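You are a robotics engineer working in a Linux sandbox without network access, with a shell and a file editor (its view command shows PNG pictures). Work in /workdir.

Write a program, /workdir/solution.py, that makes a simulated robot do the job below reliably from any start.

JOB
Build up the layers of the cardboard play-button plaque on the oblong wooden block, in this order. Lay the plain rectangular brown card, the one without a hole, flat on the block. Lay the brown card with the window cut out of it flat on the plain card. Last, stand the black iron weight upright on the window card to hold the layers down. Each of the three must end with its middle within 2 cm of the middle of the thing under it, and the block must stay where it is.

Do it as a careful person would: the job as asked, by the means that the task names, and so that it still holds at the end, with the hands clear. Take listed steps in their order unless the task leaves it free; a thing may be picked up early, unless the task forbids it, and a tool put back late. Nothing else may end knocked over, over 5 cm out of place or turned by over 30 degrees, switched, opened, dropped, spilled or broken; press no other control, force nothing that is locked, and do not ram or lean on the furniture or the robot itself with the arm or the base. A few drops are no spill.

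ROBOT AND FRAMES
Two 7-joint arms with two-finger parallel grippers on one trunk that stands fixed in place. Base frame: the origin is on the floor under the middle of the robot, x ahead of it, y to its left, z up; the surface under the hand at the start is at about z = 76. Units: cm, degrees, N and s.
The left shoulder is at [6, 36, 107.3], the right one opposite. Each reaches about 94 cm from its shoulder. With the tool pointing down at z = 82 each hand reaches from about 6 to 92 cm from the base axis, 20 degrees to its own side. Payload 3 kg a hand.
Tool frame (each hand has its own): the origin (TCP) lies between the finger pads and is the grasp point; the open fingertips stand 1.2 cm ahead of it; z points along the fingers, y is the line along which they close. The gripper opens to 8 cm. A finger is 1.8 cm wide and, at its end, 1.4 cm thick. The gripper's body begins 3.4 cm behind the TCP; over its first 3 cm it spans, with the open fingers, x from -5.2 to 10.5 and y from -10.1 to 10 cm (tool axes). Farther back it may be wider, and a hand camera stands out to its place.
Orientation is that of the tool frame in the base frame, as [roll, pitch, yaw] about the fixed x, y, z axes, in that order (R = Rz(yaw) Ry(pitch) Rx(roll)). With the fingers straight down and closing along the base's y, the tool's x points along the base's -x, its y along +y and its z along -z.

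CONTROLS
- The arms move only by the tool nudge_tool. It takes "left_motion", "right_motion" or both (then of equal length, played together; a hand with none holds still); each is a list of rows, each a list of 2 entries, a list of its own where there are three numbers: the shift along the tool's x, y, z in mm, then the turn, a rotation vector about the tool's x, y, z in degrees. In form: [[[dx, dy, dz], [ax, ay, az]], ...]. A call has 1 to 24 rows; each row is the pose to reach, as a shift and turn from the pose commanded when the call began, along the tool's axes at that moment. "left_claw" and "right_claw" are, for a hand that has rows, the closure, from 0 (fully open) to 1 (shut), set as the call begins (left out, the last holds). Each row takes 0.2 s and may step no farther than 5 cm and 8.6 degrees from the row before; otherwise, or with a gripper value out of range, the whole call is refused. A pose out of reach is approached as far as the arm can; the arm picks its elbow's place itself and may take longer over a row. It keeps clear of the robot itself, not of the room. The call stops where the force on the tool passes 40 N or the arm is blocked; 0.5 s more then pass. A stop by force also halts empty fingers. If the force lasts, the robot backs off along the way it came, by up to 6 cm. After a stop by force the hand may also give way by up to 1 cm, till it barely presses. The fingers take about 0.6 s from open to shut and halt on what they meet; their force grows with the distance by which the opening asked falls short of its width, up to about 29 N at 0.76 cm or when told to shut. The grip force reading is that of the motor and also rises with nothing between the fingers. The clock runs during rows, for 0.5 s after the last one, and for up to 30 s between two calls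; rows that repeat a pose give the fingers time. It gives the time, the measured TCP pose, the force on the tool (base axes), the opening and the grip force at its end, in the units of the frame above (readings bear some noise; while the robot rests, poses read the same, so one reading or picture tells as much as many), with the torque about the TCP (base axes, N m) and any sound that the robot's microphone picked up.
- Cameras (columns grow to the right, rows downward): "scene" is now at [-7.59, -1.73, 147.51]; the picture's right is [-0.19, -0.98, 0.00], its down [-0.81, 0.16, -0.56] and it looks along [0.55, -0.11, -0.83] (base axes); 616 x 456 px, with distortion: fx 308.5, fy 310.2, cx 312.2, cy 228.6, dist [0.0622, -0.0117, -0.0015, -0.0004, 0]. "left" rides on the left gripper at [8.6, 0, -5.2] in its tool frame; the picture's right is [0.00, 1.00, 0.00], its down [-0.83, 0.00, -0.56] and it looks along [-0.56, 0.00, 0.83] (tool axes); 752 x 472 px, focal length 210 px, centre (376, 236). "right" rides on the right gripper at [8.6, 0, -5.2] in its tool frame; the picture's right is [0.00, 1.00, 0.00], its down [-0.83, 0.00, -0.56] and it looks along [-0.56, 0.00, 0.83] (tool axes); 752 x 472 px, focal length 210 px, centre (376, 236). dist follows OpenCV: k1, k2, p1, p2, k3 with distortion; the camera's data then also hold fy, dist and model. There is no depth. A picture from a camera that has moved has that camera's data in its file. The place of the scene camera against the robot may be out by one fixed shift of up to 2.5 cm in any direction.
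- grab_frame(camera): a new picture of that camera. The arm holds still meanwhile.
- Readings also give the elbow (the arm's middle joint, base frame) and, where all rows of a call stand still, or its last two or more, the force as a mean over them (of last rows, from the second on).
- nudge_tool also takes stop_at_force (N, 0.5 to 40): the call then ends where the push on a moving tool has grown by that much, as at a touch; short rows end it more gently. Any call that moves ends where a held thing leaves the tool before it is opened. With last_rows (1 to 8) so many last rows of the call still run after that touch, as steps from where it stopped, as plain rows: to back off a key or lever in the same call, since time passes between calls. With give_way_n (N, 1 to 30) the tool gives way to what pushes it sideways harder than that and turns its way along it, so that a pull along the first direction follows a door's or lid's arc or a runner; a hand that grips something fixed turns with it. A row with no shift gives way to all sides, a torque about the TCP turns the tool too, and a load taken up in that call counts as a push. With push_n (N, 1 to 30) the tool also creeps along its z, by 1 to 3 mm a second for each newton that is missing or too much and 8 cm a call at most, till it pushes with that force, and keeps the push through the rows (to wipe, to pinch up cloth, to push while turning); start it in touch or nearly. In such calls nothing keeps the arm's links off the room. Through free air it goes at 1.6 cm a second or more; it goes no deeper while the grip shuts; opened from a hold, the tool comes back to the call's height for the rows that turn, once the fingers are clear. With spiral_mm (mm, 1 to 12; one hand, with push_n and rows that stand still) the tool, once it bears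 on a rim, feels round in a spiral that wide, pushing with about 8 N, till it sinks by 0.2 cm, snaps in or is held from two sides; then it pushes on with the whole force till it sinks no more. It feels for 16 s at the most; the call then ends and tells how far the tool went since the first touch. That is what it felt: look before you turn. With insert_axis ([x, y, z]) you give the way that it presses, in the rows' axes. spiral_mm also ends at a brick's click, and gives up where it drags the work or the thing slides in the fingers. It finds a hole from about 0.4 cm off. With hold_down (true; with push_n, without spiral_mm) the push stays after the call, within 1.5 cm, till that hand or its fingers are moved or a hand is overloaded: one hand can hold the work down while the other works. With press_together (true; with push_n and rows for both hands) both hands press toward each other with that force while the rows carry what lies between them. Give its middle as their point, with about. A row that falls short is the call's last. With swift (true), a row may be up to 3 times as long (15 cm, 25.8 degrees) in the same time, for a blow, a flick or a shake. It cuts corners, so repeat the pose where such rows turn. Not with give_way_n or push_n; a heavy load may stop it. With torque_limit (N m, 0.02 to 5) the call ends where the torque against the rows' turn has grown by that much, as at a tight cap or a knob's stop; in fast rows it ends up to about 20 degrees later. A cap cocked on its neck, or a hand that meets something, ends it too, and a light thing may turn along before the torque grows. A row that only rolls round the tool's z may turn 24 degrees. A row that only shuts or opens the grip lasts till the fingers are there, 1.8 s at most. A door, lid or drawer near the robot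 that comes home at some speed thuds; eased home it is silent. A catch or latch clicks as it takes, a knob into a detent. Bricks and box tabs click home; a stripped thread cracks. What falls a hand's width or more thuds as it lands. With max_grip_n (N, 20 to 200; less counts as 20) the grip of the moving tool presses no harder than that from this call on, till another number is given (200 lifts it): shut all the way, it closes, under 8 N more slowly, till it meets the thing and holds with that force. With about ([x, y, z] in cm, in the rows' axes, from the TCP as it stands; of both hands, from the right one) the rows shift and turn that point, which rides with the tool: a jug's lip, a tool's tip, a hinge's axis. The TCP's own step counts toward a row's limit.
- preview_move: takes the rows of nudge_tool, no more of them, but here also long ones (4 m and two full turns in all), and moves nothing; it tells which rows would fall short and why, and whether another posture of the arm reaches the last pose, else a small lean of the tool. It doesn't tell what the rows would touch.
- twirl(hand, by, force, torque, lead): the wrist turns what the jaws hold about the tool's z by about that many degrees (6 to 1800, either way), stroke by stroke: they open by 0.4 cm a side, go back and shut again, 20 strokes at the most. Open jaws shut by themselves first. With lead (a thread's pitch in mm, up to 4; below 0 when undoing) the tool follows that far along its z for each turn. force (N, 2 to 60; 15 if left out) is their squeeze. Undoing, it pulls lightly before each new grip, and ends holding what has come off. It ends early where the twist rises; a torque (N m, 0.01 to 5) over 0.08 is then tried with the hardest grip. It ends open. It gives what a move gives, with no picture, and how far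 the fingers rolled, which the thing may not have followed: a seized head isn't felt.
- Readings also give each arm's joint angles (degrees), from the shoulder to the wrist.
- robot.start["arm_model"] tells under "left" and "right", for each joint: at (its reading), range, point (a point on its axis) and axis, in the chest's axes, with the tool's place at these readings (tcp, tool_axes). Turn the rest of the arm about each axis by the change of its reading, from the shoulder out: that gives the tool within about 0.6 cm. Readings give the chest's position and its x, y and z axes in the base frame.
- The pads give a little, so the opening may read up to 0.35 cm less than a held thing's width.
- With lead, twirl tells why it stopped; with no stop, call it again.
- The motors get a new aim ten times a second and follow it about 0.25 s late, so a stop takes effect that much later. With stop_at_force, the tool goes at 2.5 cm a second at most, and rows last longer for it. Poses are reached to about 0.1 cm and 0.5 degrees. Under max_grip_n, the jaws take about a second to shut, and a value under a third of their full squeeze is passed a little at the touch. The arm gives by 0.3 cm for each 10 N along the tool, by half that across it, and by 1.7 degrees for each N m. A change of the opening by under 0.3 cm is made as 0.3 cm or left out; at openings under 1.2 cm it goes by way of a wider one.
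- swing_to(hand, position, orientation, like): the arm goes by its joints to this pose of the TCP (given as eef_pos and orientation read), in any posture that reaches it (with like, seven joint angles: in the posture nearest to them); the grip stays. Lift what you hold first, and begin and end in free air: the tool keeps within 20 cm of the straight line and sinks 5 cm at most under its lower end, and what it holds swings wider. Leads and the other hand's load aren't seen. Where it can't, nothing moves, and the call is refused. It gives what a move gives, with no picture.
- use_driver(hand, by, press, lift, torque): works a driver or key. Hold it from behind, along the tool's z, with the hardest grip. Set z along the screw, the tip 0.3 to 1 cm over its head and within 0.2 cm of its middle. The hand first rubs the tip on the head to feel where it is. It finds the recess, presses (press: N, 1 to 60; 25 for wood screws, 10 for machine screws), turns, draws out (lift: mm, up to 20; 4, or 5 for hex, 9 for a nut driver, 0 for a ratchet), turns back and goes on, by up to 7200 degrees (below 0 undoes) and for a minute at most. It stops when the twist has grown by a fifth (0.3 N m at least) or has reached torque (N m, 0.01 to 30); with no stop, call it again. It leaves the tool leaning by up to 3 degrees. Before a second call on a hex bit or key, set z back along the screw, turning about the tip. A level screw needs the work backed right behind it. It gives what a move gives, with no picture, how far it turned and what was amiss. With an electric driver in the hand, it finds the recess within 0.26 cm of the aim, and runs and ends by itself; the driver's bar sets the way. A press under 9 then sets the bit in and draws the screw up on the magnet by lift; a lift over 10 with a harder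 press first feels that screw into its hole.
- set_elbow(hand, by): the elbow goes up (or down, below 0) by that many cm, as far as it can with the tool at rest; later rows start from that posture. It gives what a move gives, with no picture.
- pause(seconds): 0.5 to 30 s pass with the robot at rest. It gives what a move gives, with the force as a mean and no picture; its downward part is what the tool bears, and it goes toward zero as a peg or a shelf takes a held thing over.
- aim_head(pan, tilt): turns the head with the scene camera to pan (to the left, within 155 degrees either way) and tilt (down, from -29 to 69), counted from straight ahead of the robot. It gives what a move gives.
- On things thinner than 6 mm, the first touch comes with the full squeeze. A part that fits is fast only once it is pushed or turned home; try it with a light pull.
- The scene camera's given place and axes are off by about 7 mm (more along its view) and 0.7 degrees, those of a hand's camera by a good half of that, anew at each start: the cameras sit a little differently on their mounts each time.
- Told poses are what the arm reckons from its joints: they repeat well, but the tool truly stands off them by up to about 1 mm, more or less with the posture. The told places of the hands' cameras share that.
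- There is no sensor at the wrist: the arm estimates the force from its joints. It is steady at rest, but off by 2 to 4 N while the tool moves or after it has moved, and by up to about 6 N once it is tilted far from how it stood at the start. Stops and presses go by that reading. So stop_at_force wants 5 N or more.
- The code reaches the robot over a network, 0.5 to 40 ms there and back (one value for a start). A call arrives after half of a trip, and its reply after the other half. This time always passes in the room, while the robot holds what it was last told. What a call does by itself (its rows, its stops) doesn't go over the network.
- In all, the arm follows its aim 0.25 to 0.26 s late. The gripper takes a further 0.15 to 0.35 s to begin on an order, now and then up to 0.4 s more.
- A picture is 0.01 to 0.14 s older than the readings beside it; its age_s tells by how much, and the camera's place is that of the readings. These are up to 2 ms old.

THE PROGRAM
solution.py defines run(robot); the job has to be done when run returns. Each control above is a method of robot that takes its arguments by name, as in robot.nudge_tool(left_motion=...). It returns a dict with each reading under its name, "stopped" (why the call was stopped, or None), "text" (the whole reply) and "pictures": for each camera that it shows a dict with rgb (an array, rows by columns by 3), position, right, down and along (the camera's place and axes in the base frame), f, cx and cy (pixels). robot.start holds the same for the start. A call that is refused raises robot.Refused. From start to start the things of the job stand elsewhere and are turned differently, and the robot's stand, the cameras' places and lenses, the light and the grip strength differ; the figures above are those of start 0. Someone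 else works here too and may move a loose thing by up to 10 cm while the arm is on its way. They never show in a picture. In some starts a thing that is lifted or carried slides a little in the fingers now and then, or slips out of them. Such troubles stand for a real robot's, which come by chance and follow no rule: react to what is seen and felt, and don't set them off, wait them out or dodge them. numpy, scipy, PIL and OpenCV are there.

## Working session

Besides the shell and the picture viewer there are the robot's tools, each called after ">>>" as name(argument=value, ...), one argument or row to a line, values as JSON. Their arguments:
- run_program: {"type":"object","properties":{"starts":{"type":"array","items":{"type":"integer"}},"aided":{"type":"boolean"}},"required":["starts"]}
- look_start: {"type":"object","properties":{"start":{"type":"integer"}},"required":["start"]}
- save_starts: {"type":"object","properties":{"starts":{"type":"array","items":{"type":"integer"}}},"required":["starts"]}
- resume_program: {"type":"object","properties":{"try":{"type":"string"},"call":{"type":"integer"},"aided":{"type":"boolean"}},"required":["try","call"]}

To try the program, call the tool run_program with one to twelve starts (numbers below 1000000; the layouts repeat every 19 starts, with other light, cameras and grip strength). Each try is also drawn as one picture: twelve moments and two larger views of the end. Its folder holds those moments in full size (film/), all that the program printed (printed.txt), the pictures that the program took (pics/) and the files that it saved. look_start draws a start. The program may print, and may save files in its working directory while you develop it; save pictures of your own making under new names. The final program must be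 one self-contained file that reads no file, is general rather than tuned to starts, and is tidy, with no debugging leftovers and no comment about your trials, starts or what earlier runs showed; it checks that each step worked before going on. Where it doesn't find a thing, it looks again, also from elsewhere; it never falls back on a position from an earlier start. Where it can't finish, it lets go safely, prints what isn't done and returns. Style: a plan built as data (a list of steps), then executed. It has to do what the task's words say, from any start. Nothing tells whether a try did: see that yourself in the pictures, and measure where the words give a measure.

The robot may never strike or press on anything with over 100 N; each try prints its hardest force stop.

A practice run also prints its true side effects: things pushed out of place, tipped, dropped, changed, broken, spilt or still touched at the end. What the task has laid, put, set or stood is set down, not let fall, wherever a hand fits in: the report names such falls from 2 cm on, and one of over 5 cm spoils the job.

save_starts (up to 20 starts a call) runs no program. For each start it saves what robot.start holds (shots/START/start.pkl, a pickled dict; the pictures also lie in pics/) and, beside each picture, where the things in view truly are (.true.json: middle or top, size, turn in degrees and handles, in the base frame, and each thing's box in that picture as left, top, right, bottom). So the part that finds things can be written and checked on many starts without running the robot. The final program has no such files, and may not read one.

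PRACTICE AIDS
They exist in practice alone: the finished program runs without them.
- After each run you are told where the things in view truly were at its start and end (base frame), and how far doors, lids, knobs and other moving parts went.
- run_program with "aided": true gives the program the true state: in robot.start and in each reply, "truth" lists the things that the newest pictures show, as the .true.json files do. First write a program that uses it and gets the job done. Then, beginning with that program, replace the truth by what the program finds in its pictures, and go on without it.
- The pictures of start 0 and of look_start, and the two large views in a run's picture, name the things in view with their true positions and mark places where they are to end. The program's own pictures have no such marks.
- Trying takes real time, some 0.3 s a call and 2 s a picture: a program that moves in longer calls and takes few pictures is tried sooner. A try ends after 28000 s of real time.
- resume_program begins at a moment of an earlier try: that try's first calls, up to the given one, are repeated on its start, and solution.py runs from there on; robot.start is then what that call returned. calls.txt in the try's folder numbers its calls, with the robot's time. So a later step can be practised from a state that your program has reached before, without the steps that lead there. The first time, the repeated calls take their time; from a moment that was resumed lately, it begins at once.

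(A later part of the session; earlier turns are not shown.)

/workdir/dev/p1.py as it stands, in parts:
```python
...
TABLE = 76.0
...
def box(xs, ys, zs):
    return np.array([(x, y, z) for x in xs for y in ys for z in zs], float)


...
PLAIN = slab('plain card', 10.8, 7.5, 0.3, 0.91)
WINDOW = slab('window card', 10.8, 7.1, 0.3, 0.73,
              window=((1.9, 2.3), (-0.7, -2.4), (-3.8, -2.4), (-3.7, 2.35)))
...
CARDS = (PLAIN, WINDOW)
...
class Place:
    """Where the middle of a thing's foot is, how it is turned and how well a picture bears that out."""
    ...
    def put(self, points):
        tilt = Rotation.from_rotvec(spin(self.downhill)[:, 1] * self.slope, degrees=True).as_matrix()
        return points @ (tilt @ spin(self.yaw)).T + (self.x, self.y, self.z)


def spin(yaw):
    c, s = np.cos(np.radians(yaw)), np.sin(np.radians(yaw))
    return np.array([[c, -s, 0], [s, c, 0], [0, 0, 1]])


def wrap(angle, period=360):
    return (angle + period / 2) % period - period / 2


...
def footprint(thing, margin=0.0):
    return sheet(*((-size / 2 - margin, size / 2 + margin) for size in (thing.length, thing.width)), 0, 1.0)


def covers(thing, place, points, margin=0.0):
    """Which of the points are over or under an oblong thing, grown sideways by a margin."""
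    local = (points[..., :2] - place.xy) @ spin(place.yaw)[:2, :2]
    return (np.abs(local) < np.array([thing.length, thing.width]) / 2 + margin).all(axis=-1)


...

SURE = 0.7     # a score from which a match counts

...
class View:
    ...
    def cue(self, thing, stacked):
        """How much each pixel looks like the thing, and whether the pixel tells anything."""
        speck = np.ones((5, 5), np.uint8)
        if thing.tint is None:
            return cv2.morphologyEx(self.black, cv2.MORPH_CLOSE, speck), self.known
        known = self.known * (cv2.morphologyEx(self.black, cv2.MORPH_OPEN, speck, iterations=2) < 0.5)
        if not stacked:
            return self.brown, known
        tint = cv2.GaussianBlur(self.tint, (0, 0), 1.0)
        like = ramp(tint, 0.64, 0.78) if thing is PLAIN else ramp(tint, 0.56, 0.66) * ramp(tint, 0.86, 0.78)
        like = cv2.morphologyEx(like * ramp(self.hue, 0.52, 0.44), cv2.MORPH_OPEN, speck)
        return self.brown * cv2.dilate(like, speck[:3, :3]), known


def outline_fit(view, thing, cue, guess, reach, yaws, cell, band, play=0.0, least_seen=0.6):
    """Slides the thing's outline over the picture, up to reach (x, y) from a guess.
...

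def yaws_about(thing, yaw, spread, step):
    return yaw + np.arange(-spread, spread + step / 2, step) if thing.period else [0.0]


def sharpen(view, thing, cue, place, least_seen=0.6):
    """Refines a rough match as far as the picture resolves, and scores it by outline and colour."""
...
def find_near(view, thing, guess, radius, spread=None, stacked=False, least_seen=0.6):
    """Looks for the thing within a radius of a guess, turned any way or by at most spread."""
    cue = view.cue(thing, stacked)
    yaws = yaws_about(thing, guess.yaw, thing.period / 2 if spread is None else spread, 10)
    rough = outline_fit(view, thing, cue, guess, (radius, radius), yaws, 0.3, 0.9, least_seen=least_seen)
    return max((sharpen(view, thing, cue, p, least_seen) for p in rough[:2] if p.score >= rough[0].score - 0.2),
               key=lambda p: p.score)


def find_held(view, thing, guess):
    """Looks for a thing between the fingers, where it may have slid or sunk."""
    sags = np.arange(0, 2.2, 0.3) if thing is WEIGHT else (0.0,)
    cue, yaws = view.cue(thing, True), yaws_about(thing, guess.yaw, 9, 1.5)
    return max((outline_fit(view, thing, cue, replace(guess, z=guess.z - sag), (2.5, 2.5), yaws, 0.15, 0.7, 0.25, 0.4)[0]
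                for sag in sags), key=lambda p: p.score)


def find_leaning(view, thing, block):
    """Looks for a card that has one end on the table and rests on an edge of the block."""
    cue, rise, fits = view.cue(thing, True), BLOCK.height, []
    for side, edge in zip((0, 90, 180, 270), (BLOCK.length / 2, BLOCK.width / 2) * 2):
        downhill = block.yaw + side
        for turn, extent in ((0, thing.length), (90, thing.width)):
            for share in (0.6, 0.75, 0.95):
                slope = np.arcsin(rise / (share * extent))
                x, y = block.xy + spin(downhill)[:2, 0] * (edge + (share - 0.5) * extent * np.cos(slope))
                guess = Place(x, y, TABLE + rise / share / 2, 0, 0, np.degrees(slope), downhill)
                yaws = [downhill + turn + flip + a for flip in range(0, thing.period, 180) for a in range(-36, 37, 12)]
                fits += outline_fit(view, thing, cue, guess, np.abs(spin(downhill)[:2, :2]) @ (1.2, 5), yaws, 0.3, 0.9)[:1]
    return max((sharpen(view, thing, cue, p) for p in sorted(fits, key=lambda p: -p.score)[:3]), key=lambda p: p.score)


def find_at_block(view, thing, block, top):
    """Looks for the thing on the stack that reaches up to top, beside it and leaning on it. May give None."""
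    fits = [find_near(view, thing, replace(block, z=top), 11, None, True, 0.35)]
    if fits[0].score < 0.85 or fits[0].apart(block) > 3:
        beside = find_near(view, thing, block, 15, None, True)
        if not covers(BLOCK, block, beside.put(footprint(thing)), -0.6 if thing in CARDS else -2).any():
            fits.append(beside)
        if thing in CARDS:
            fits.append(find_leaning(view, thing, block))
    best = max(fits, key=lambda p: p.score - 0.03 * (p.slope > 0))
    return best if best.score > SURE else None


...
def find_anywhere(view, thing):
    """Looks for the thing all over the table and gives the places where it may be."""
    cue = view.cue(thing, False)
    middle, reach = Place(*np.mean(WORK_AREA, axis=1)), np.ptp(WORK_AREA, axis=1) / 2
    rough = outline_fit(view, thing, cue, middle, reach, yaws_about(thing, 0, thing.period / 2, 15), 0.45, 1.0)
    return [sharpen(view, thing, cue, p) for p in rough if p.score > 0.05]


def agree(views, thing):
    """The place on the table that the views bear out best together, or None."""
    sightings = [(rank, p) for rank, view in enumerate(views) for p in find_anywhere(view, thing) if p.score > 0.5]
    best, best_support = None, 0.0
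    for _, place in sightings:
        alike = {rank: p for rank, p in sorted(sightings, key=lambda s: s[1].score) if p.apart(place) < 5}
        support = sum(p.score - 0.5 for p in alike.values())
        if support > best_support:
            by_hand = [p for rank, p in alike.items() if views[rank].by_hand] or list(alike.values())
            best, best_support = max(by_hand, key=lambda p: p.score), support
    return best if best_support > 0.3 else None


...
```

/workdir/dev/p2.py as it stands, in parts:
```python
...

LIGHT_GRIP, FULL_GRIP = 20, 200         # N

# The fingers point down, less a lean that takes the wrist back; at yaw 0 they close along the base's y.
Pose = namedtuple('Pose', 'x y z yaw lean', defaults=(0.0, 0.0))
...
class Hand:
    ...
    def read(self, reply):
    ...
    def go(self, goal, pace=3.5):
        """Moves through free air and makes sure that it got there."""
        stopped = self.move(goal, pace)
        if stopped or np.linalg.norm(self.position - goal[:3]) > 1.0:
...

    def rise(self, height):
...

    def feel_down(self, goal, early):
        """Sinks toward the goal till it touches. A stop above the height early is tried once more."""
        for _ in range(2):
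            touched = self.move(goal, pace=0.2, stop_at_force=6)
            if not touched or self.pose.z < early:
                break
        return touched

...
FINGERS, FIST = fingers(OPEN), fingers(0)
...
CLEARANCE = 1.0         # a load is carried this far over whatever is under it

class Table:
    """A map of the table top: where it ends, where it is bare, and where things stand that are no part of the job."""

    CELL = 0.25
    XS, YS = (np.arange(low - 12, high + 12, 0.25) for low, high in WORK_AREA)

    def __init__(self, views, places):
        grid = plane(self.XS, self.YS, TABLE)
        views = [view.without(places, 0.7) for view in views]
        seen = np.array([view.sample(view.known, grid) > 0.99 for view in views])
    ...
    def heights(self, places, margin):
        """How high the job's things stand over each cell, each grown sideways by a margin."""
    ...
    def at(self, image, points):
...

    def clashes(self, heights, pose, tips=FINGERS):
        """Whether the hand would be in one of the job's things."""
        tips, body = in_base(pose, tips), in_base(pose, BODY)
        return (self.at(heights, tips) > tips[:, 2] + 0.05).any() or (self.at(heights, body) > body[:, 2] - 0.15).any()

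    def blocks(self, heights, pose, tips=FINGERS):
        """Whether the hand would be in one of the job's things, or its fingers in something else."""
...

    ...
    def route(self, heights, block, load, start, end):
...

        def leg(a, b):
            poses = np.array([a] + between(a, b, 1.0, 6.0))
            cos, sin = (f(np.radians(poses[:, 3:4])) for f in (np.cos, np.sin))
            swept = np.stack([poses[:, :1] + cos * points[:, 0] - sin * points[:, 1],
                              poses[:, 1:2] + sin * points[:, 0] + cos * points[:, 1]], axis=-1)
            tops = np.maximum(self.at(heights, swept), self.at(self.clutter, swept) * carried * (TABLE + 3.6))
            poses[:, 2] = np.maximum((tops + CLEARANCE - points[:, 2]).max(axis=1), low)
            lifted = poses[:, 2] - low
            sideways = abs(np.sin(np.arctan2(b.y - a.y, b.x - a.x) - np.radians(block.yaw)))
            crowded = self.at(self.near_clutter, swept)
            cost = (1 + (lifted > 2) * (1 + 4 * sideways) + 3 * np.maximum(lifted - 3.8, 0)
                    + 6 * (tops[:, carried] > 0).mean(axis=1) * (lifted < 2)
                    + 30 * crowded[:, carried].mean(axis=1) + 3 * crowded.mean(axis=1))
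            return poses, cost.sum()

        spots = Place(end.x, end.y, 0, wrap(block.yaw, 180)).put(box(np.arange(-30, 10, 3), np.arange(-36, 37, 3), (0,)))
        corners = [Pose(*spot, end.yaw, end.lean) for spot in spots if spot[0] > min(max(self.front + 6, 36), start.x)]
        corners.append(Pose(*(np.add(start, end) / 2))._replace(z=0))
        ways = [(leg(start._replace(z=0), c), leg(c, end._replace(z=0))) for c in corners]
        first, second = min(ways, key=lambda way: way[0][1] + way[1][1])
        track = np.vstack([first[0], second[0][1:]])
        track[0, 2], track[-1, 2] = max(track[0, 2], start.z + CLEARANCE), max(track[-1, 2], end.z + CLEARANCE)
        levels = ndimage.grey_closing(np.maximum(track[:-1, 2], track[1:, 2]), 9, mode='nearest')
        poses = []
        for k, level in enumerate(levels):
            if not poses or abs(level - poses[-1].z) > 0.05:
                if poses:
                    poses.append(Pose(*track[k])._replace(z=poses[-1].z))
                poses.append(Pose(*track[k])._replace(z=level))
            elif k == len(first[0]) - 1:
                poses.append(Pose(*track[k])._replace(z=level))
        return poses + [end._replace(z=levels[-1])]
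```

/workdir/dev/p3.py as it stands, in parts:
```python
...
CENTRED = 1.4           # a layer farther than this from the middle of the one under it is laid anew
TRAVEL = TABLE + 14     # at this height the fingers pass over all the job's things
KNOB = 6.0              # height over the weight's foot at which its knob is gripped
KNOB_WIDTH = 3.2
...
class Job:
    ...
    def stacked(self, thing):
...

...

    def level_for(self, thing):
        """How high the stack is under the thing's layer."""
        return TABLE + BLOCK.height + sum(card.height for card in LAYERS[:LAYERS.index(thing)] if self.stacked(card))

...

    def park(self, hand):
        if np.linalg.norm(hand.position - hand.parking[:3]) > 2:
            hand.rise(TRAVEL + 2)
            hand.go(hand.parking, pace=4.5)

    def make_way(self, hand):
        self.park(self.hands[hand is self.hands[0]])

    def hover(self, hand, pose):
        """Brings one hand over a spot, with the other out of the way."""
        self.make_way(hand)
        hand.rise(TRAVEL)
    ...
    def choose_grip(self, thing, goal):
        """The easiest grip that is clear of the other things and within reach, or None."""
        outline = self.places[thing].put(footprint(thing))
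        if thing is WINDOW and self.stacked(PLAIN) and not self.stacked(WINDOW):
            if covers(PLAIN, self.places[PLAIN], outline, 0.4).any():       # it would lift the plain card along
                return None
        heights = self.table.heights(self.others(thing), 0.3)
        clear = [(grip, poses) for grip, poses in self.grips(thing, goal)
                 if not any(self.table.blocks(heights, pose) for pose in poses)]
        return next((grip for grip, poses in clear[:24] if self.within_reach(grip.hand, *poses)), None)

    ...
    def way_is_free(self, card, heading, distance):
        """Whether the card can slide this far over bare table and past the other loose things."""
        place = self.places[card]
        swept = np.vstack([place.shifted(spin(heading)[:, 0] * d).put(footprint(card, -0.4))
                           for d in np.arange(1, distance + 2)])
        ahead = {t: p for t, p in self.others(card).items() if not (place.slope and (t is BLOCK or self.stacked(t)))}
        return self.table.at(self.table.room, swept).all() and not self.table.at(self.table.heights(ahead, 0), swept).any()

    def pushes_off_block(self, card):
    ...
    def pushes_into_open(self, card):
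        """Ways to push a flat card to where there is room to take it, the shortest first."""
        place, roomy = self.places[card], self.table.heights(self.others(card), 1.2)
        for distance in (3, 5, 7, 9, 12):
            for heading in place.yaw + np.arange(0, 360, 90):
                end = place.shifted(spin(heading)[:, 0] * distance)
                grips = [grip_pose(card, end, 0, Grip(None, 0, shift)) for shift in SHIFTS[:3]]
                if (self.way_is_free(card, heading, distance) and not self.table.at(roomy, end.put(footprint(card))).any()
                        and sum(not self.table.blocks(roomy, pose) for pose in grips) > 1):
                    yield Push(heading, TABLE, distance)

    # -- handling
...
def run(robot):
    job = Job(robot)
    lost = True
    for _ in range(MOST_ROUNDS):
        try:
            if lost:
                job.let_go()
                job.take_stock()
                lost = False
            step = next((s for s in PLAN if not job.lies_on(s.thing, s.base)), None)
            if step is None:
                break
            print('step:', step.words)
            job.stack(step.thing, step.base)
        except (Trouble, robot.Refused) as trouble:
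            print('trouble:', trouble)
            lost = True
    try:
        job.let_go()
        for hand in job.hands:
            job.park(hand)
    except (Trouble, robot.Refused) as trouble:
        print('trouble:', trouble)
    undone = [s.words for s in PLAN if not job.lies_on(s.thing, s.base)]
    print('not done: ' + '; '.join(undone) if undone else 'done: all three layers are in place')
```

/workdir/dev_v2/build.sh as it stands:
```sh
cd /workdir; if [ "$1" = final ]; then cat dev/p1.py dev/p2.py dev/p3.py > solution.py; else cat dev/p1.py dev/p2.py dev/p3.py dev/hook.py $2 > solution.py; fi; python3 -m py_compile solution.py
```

```bash
cd /workdir && python3 - <<'EOF'
def edit(p, pairs):
    s=open(p).read()
    for a,b in pairs:
        assert s.count(a)==1,(s.count(a),a); s=s.replace(a,b)
    open(p,'w').write(s)
edit('dev/p1.py', [
('''    return max((outline_fit(view, thing, cue, replace(guess, z=guess.z - sag), (2.5, 2.5), yaws, 0.15, 0.7, 0.25, 0.4)[0]
                for sag in sags), key=lambda p: p.score)
''','''    return best_of(outline_fit(view, thing, cue, replace(guess, z=guess.z - sag), (2.5, 2.5), yaws,
                               cell=0.15, band=0.7, play=0.25, least_seen=0.4)[0] for sag in sags)
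'''),
('''        downhill = block.yaw + side
''','''        downhill = block.yaw + side
        reach = np.abs(spin(downhill)[:2, :2]) @ (1.2, 5)
'''),
('''outline_fit(view, thing, cue, guess, np.abs(spin(downhill)[:2, :2]) @ (1.2, 5), yaws, 0.3, 0.9)[:1]
    return max((sharpen(view, thing, cue, p) for p in sorted(fits, key=lambda p: -p.score)[:3]), key=lambda p: p.score)
''','''outline_fit(view, thing, cue, guess, reach, yaws, cell=0.3, band=0.9)[:1]
    return best_of(sharpen(view, thing, cue, p) for p in sorted(fits, key=lambda p: -p.score)[:3])
'''),
('''    rough = outline_fit(view, thing, cue, guess, (radius, radius), yaws, 0.3, 0.9, least_seen=least_seen)
    return max((sharpen(view, thing, cue, p, least_seen) for p in rough[:2] if p.score >= rough[0].score - 0.2),
               key=lambda p: p.score)
''','''    rough = outline_fit(view, thing, cue, guess, (radius, radius), yaws, cell=0.3, band=0.9, least_seen=least_seen)
    return best_of(sharpen(view, thing, cue, p, least_seen) for p in rough[:2] if p.score >= rough[0].score - 0.2)
'''),
('''def yaws_about(''','''def best_of(places):
    return max(places, key=lambda place: place.score)


def yaws_about('''),
('''max(by_hand, key=lambda p: p.score), support''','''best_of(by_hand), support'''),
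('''    rough = outline_fit(view, thing, cue, middle, reach, yaws_about(thing, 0, thing.period / 2, 15), 0.45, 1.0)
''','''    yaws = yaws_about(thing, 0, thing.period / 2, 15)
    rough = outline_fit(view, thing, cue, middle, reach, yaws, cell=0.45, band=1.0)
'''),
('''replace(block, z=top), 11, None, True, 0.35)]''','''replace(block, z=top), 11, stacked=True, least_seen=0.35)]'''),
('''find_near(view, thing, block, 15, None, True)''','''find_near(view, thing, block, 15, stacked=True)'''),
('''SURE = 0.7     # a score from which a match counts''','''SURE = 0.7              # a score from which a match counts'''),
('''        """How much each pixel looks like the thing, and whether the pixel tells anything."""
''','''        """How much each pixel looks like the thing, and whether the pixel tells anything.

        On the table anything brown may be a card; in the stack each card is told by its own tint.
        """
'''),
])
edit('dev/p2.py', [
('''        spots = Place(end.x, end.y, 0, wrap(block.yaw, 180)).put(box(np.arange(-30, 10, 3), np.arange(-36, 37, 3), (0,)))
''','''        around = box(np.arange(-30, 10, 3), np.arange(-36, 37, 3), (0,))
        spots = Place(end.x, end.y, 0, wrap(block.yaw, 180)).put(around)
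'''),
('''        def leg(a, b):
''','''        def leg(a, b):
            """The poses along a straight stretch, each as low as it may be, and what the stretch costs."""
'''),
('''        track[0, 2], track[-1, 2] = max(track[0, 2], start.z + CLEARANCE), max(track[-1, 2], end.z + CLEARANCE)
        levels = ndimage.grey_closing(np.maximum(track[:-1, 2], track[1:, 2]), 9, mode='nearest')
        poses = []
        for k, level in enumerate(levels):
            if not poses or abs(level - poses[-1].z) > 0.05:
                if poses:
                    poses.append(Pose(*track[k])._replace(z=poses[-1].z))
                poses.append(Pose(*track[k])._replace(z=level))
            elif k == len(first[0]) - 1:
                poses.append(Pose(*track[k])._replace(z=level))
        return poses + [end._replace(z=levels[-1])]
''','''        track[0, 2], track[-1, 2] = max(track[0, 2], start.z + CLEARANCE), max(track[-1, 2], end.z + CLEARANCE)
        return stairs(track, len(first[0]) - 1)
'''),
('''class Table:
''','''def stairs(track, corner):
    """Level and upright moves that stay over a close-set track of poses, which bends at the index corner."""
    levels = ndimage.grey_closing(np.maximum(track[:-1, 2], track[1:, 2]), 9, mode='nearest')
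    poses = [Pose(*track[0])._replace(z=levels[0])]
    for k, level in enumerate(levels[1:], 1):
        here = Pose(*track[k])
        if abs(level - poses[-1].z) > 0.05:
            poses += [here._replace(z=poses[-1].z), here._replace(z=level)]
        elif k == corner:
            poses.append(here._replace(z=level))
    return poses + [Pose(*track[-1])._replace(z=levels[-1])]


class Table:
'''),
('''    def clashes(self, heights, pose, tips=FINGERS):''','''    def overlaps(self, places, margin, points):
        """Whether any of the points is over one of these things, grown by a margin."""
        return any(covers(thing, place, points, margin).any() for thing, place in places.items())

    def clashes(self, heights, pose, tips=FINGERS):''') if False else ('''LIGHT_GRIP, FULL_GRIP = 20, 200         # N''','''LIGHT_GRIP, FULL_GRIP = 20, 200                 # N'''),
])
edit('dev/p3.py', [
('''        return self.table.at(self.table.room, swept).all() and not self.table.at(self.table.heights(ahead, 0), swept).any()
''','''        heights = self.table.heights(ahead, 0)
        return self.table.at(self.table.room, swept).all() and not self.table.at(heights, swept).any()
'''),
('''                if (self.way_is_free(card, heading, distance) and not self.table.at(roomy, end.put(footprint(card))).any()
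                        and sum(not self.table.blocks(roomy, pose) for pose in grips) > 1):
''','''                if (self.way_is_free(card, heading, distance)
                        and not self.table.at(roomy, end.put(footprint(card))).any()
                        and sum(not self.table.blocks(roomy, pose) for pose in grips) > 1):
'''),
('''    def park(self, hand):
        if np.linalg.norm(hand.position - hand.parking[:3]) > 2:
            hand.rise(TRAVEL + 2)
            hand.go(hand.parking, pace=4.5)

    def make_way(self, hand):
        self.park(self.hands[hand is self.hands[0]])
''','''    def make_way(self, hand):
        """Parks the other hand."""
        for other in self.hands:
            if other is not hand:
                other.park()
'''),
('''            job.park(hand)
''','''            hand.park()
'''),
('''TRAVEL = TABLE + 14     # at this height the fingers pass over all the job's things
''',''),
('''        outline = self.places[thing].put(footprint(thing))
        if thing is WINDOW and self.stacked(PLAIN) and not self.stacked(WINDOW):
            if covers(PLAIN, self.places[PLAIN], outline, 0.4).any():       # it would lift the plain card along
                return None
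''','''        if self.tucked_under(thing):
            return None
'''),
('''    def level_for(self, thing):''','''    def tucked_under(self, thing):
        """Whether a card on the table reaches under the rim of a stacked one, which it would lift along."""
        outline = self.places[thing].put(footprint(thing))
        return thing in CARDS and not self.stacked(thing) and any(
            self.stacked(card) and covers(card, self.places[card], outline, 0.4).any() for card in CARDS)

    def level_for(self, thing):'''),
])
edit('dev/p2.py', [
('''LIGHT_GRIP, FULL_GRIP = 20, 200                 # N
''','''LIGHT_GRIP, FULL_GRIP = 20, 200                 # N
TRAVEL = TABLE + 14                             # at this height the fingers pass over all the job's things
'''),
('''    def feel_down(self''','''    def park(self):
        if np.linalg.norm(self.position - self.parking[:3]) > 2:
            self.rise(TRAVEL + 2)
            self.go(self.parking, pace=4.5)

    def feel_down(self'''),
])
EOF
sh dev/build.sh dev && awk 'length>120{print FILENAME":"FNR": "length": "$0}' dev/p1.py dev/p2.py dev/p3.py; wc -l solution.py
```

```text
1210 solution.py
```

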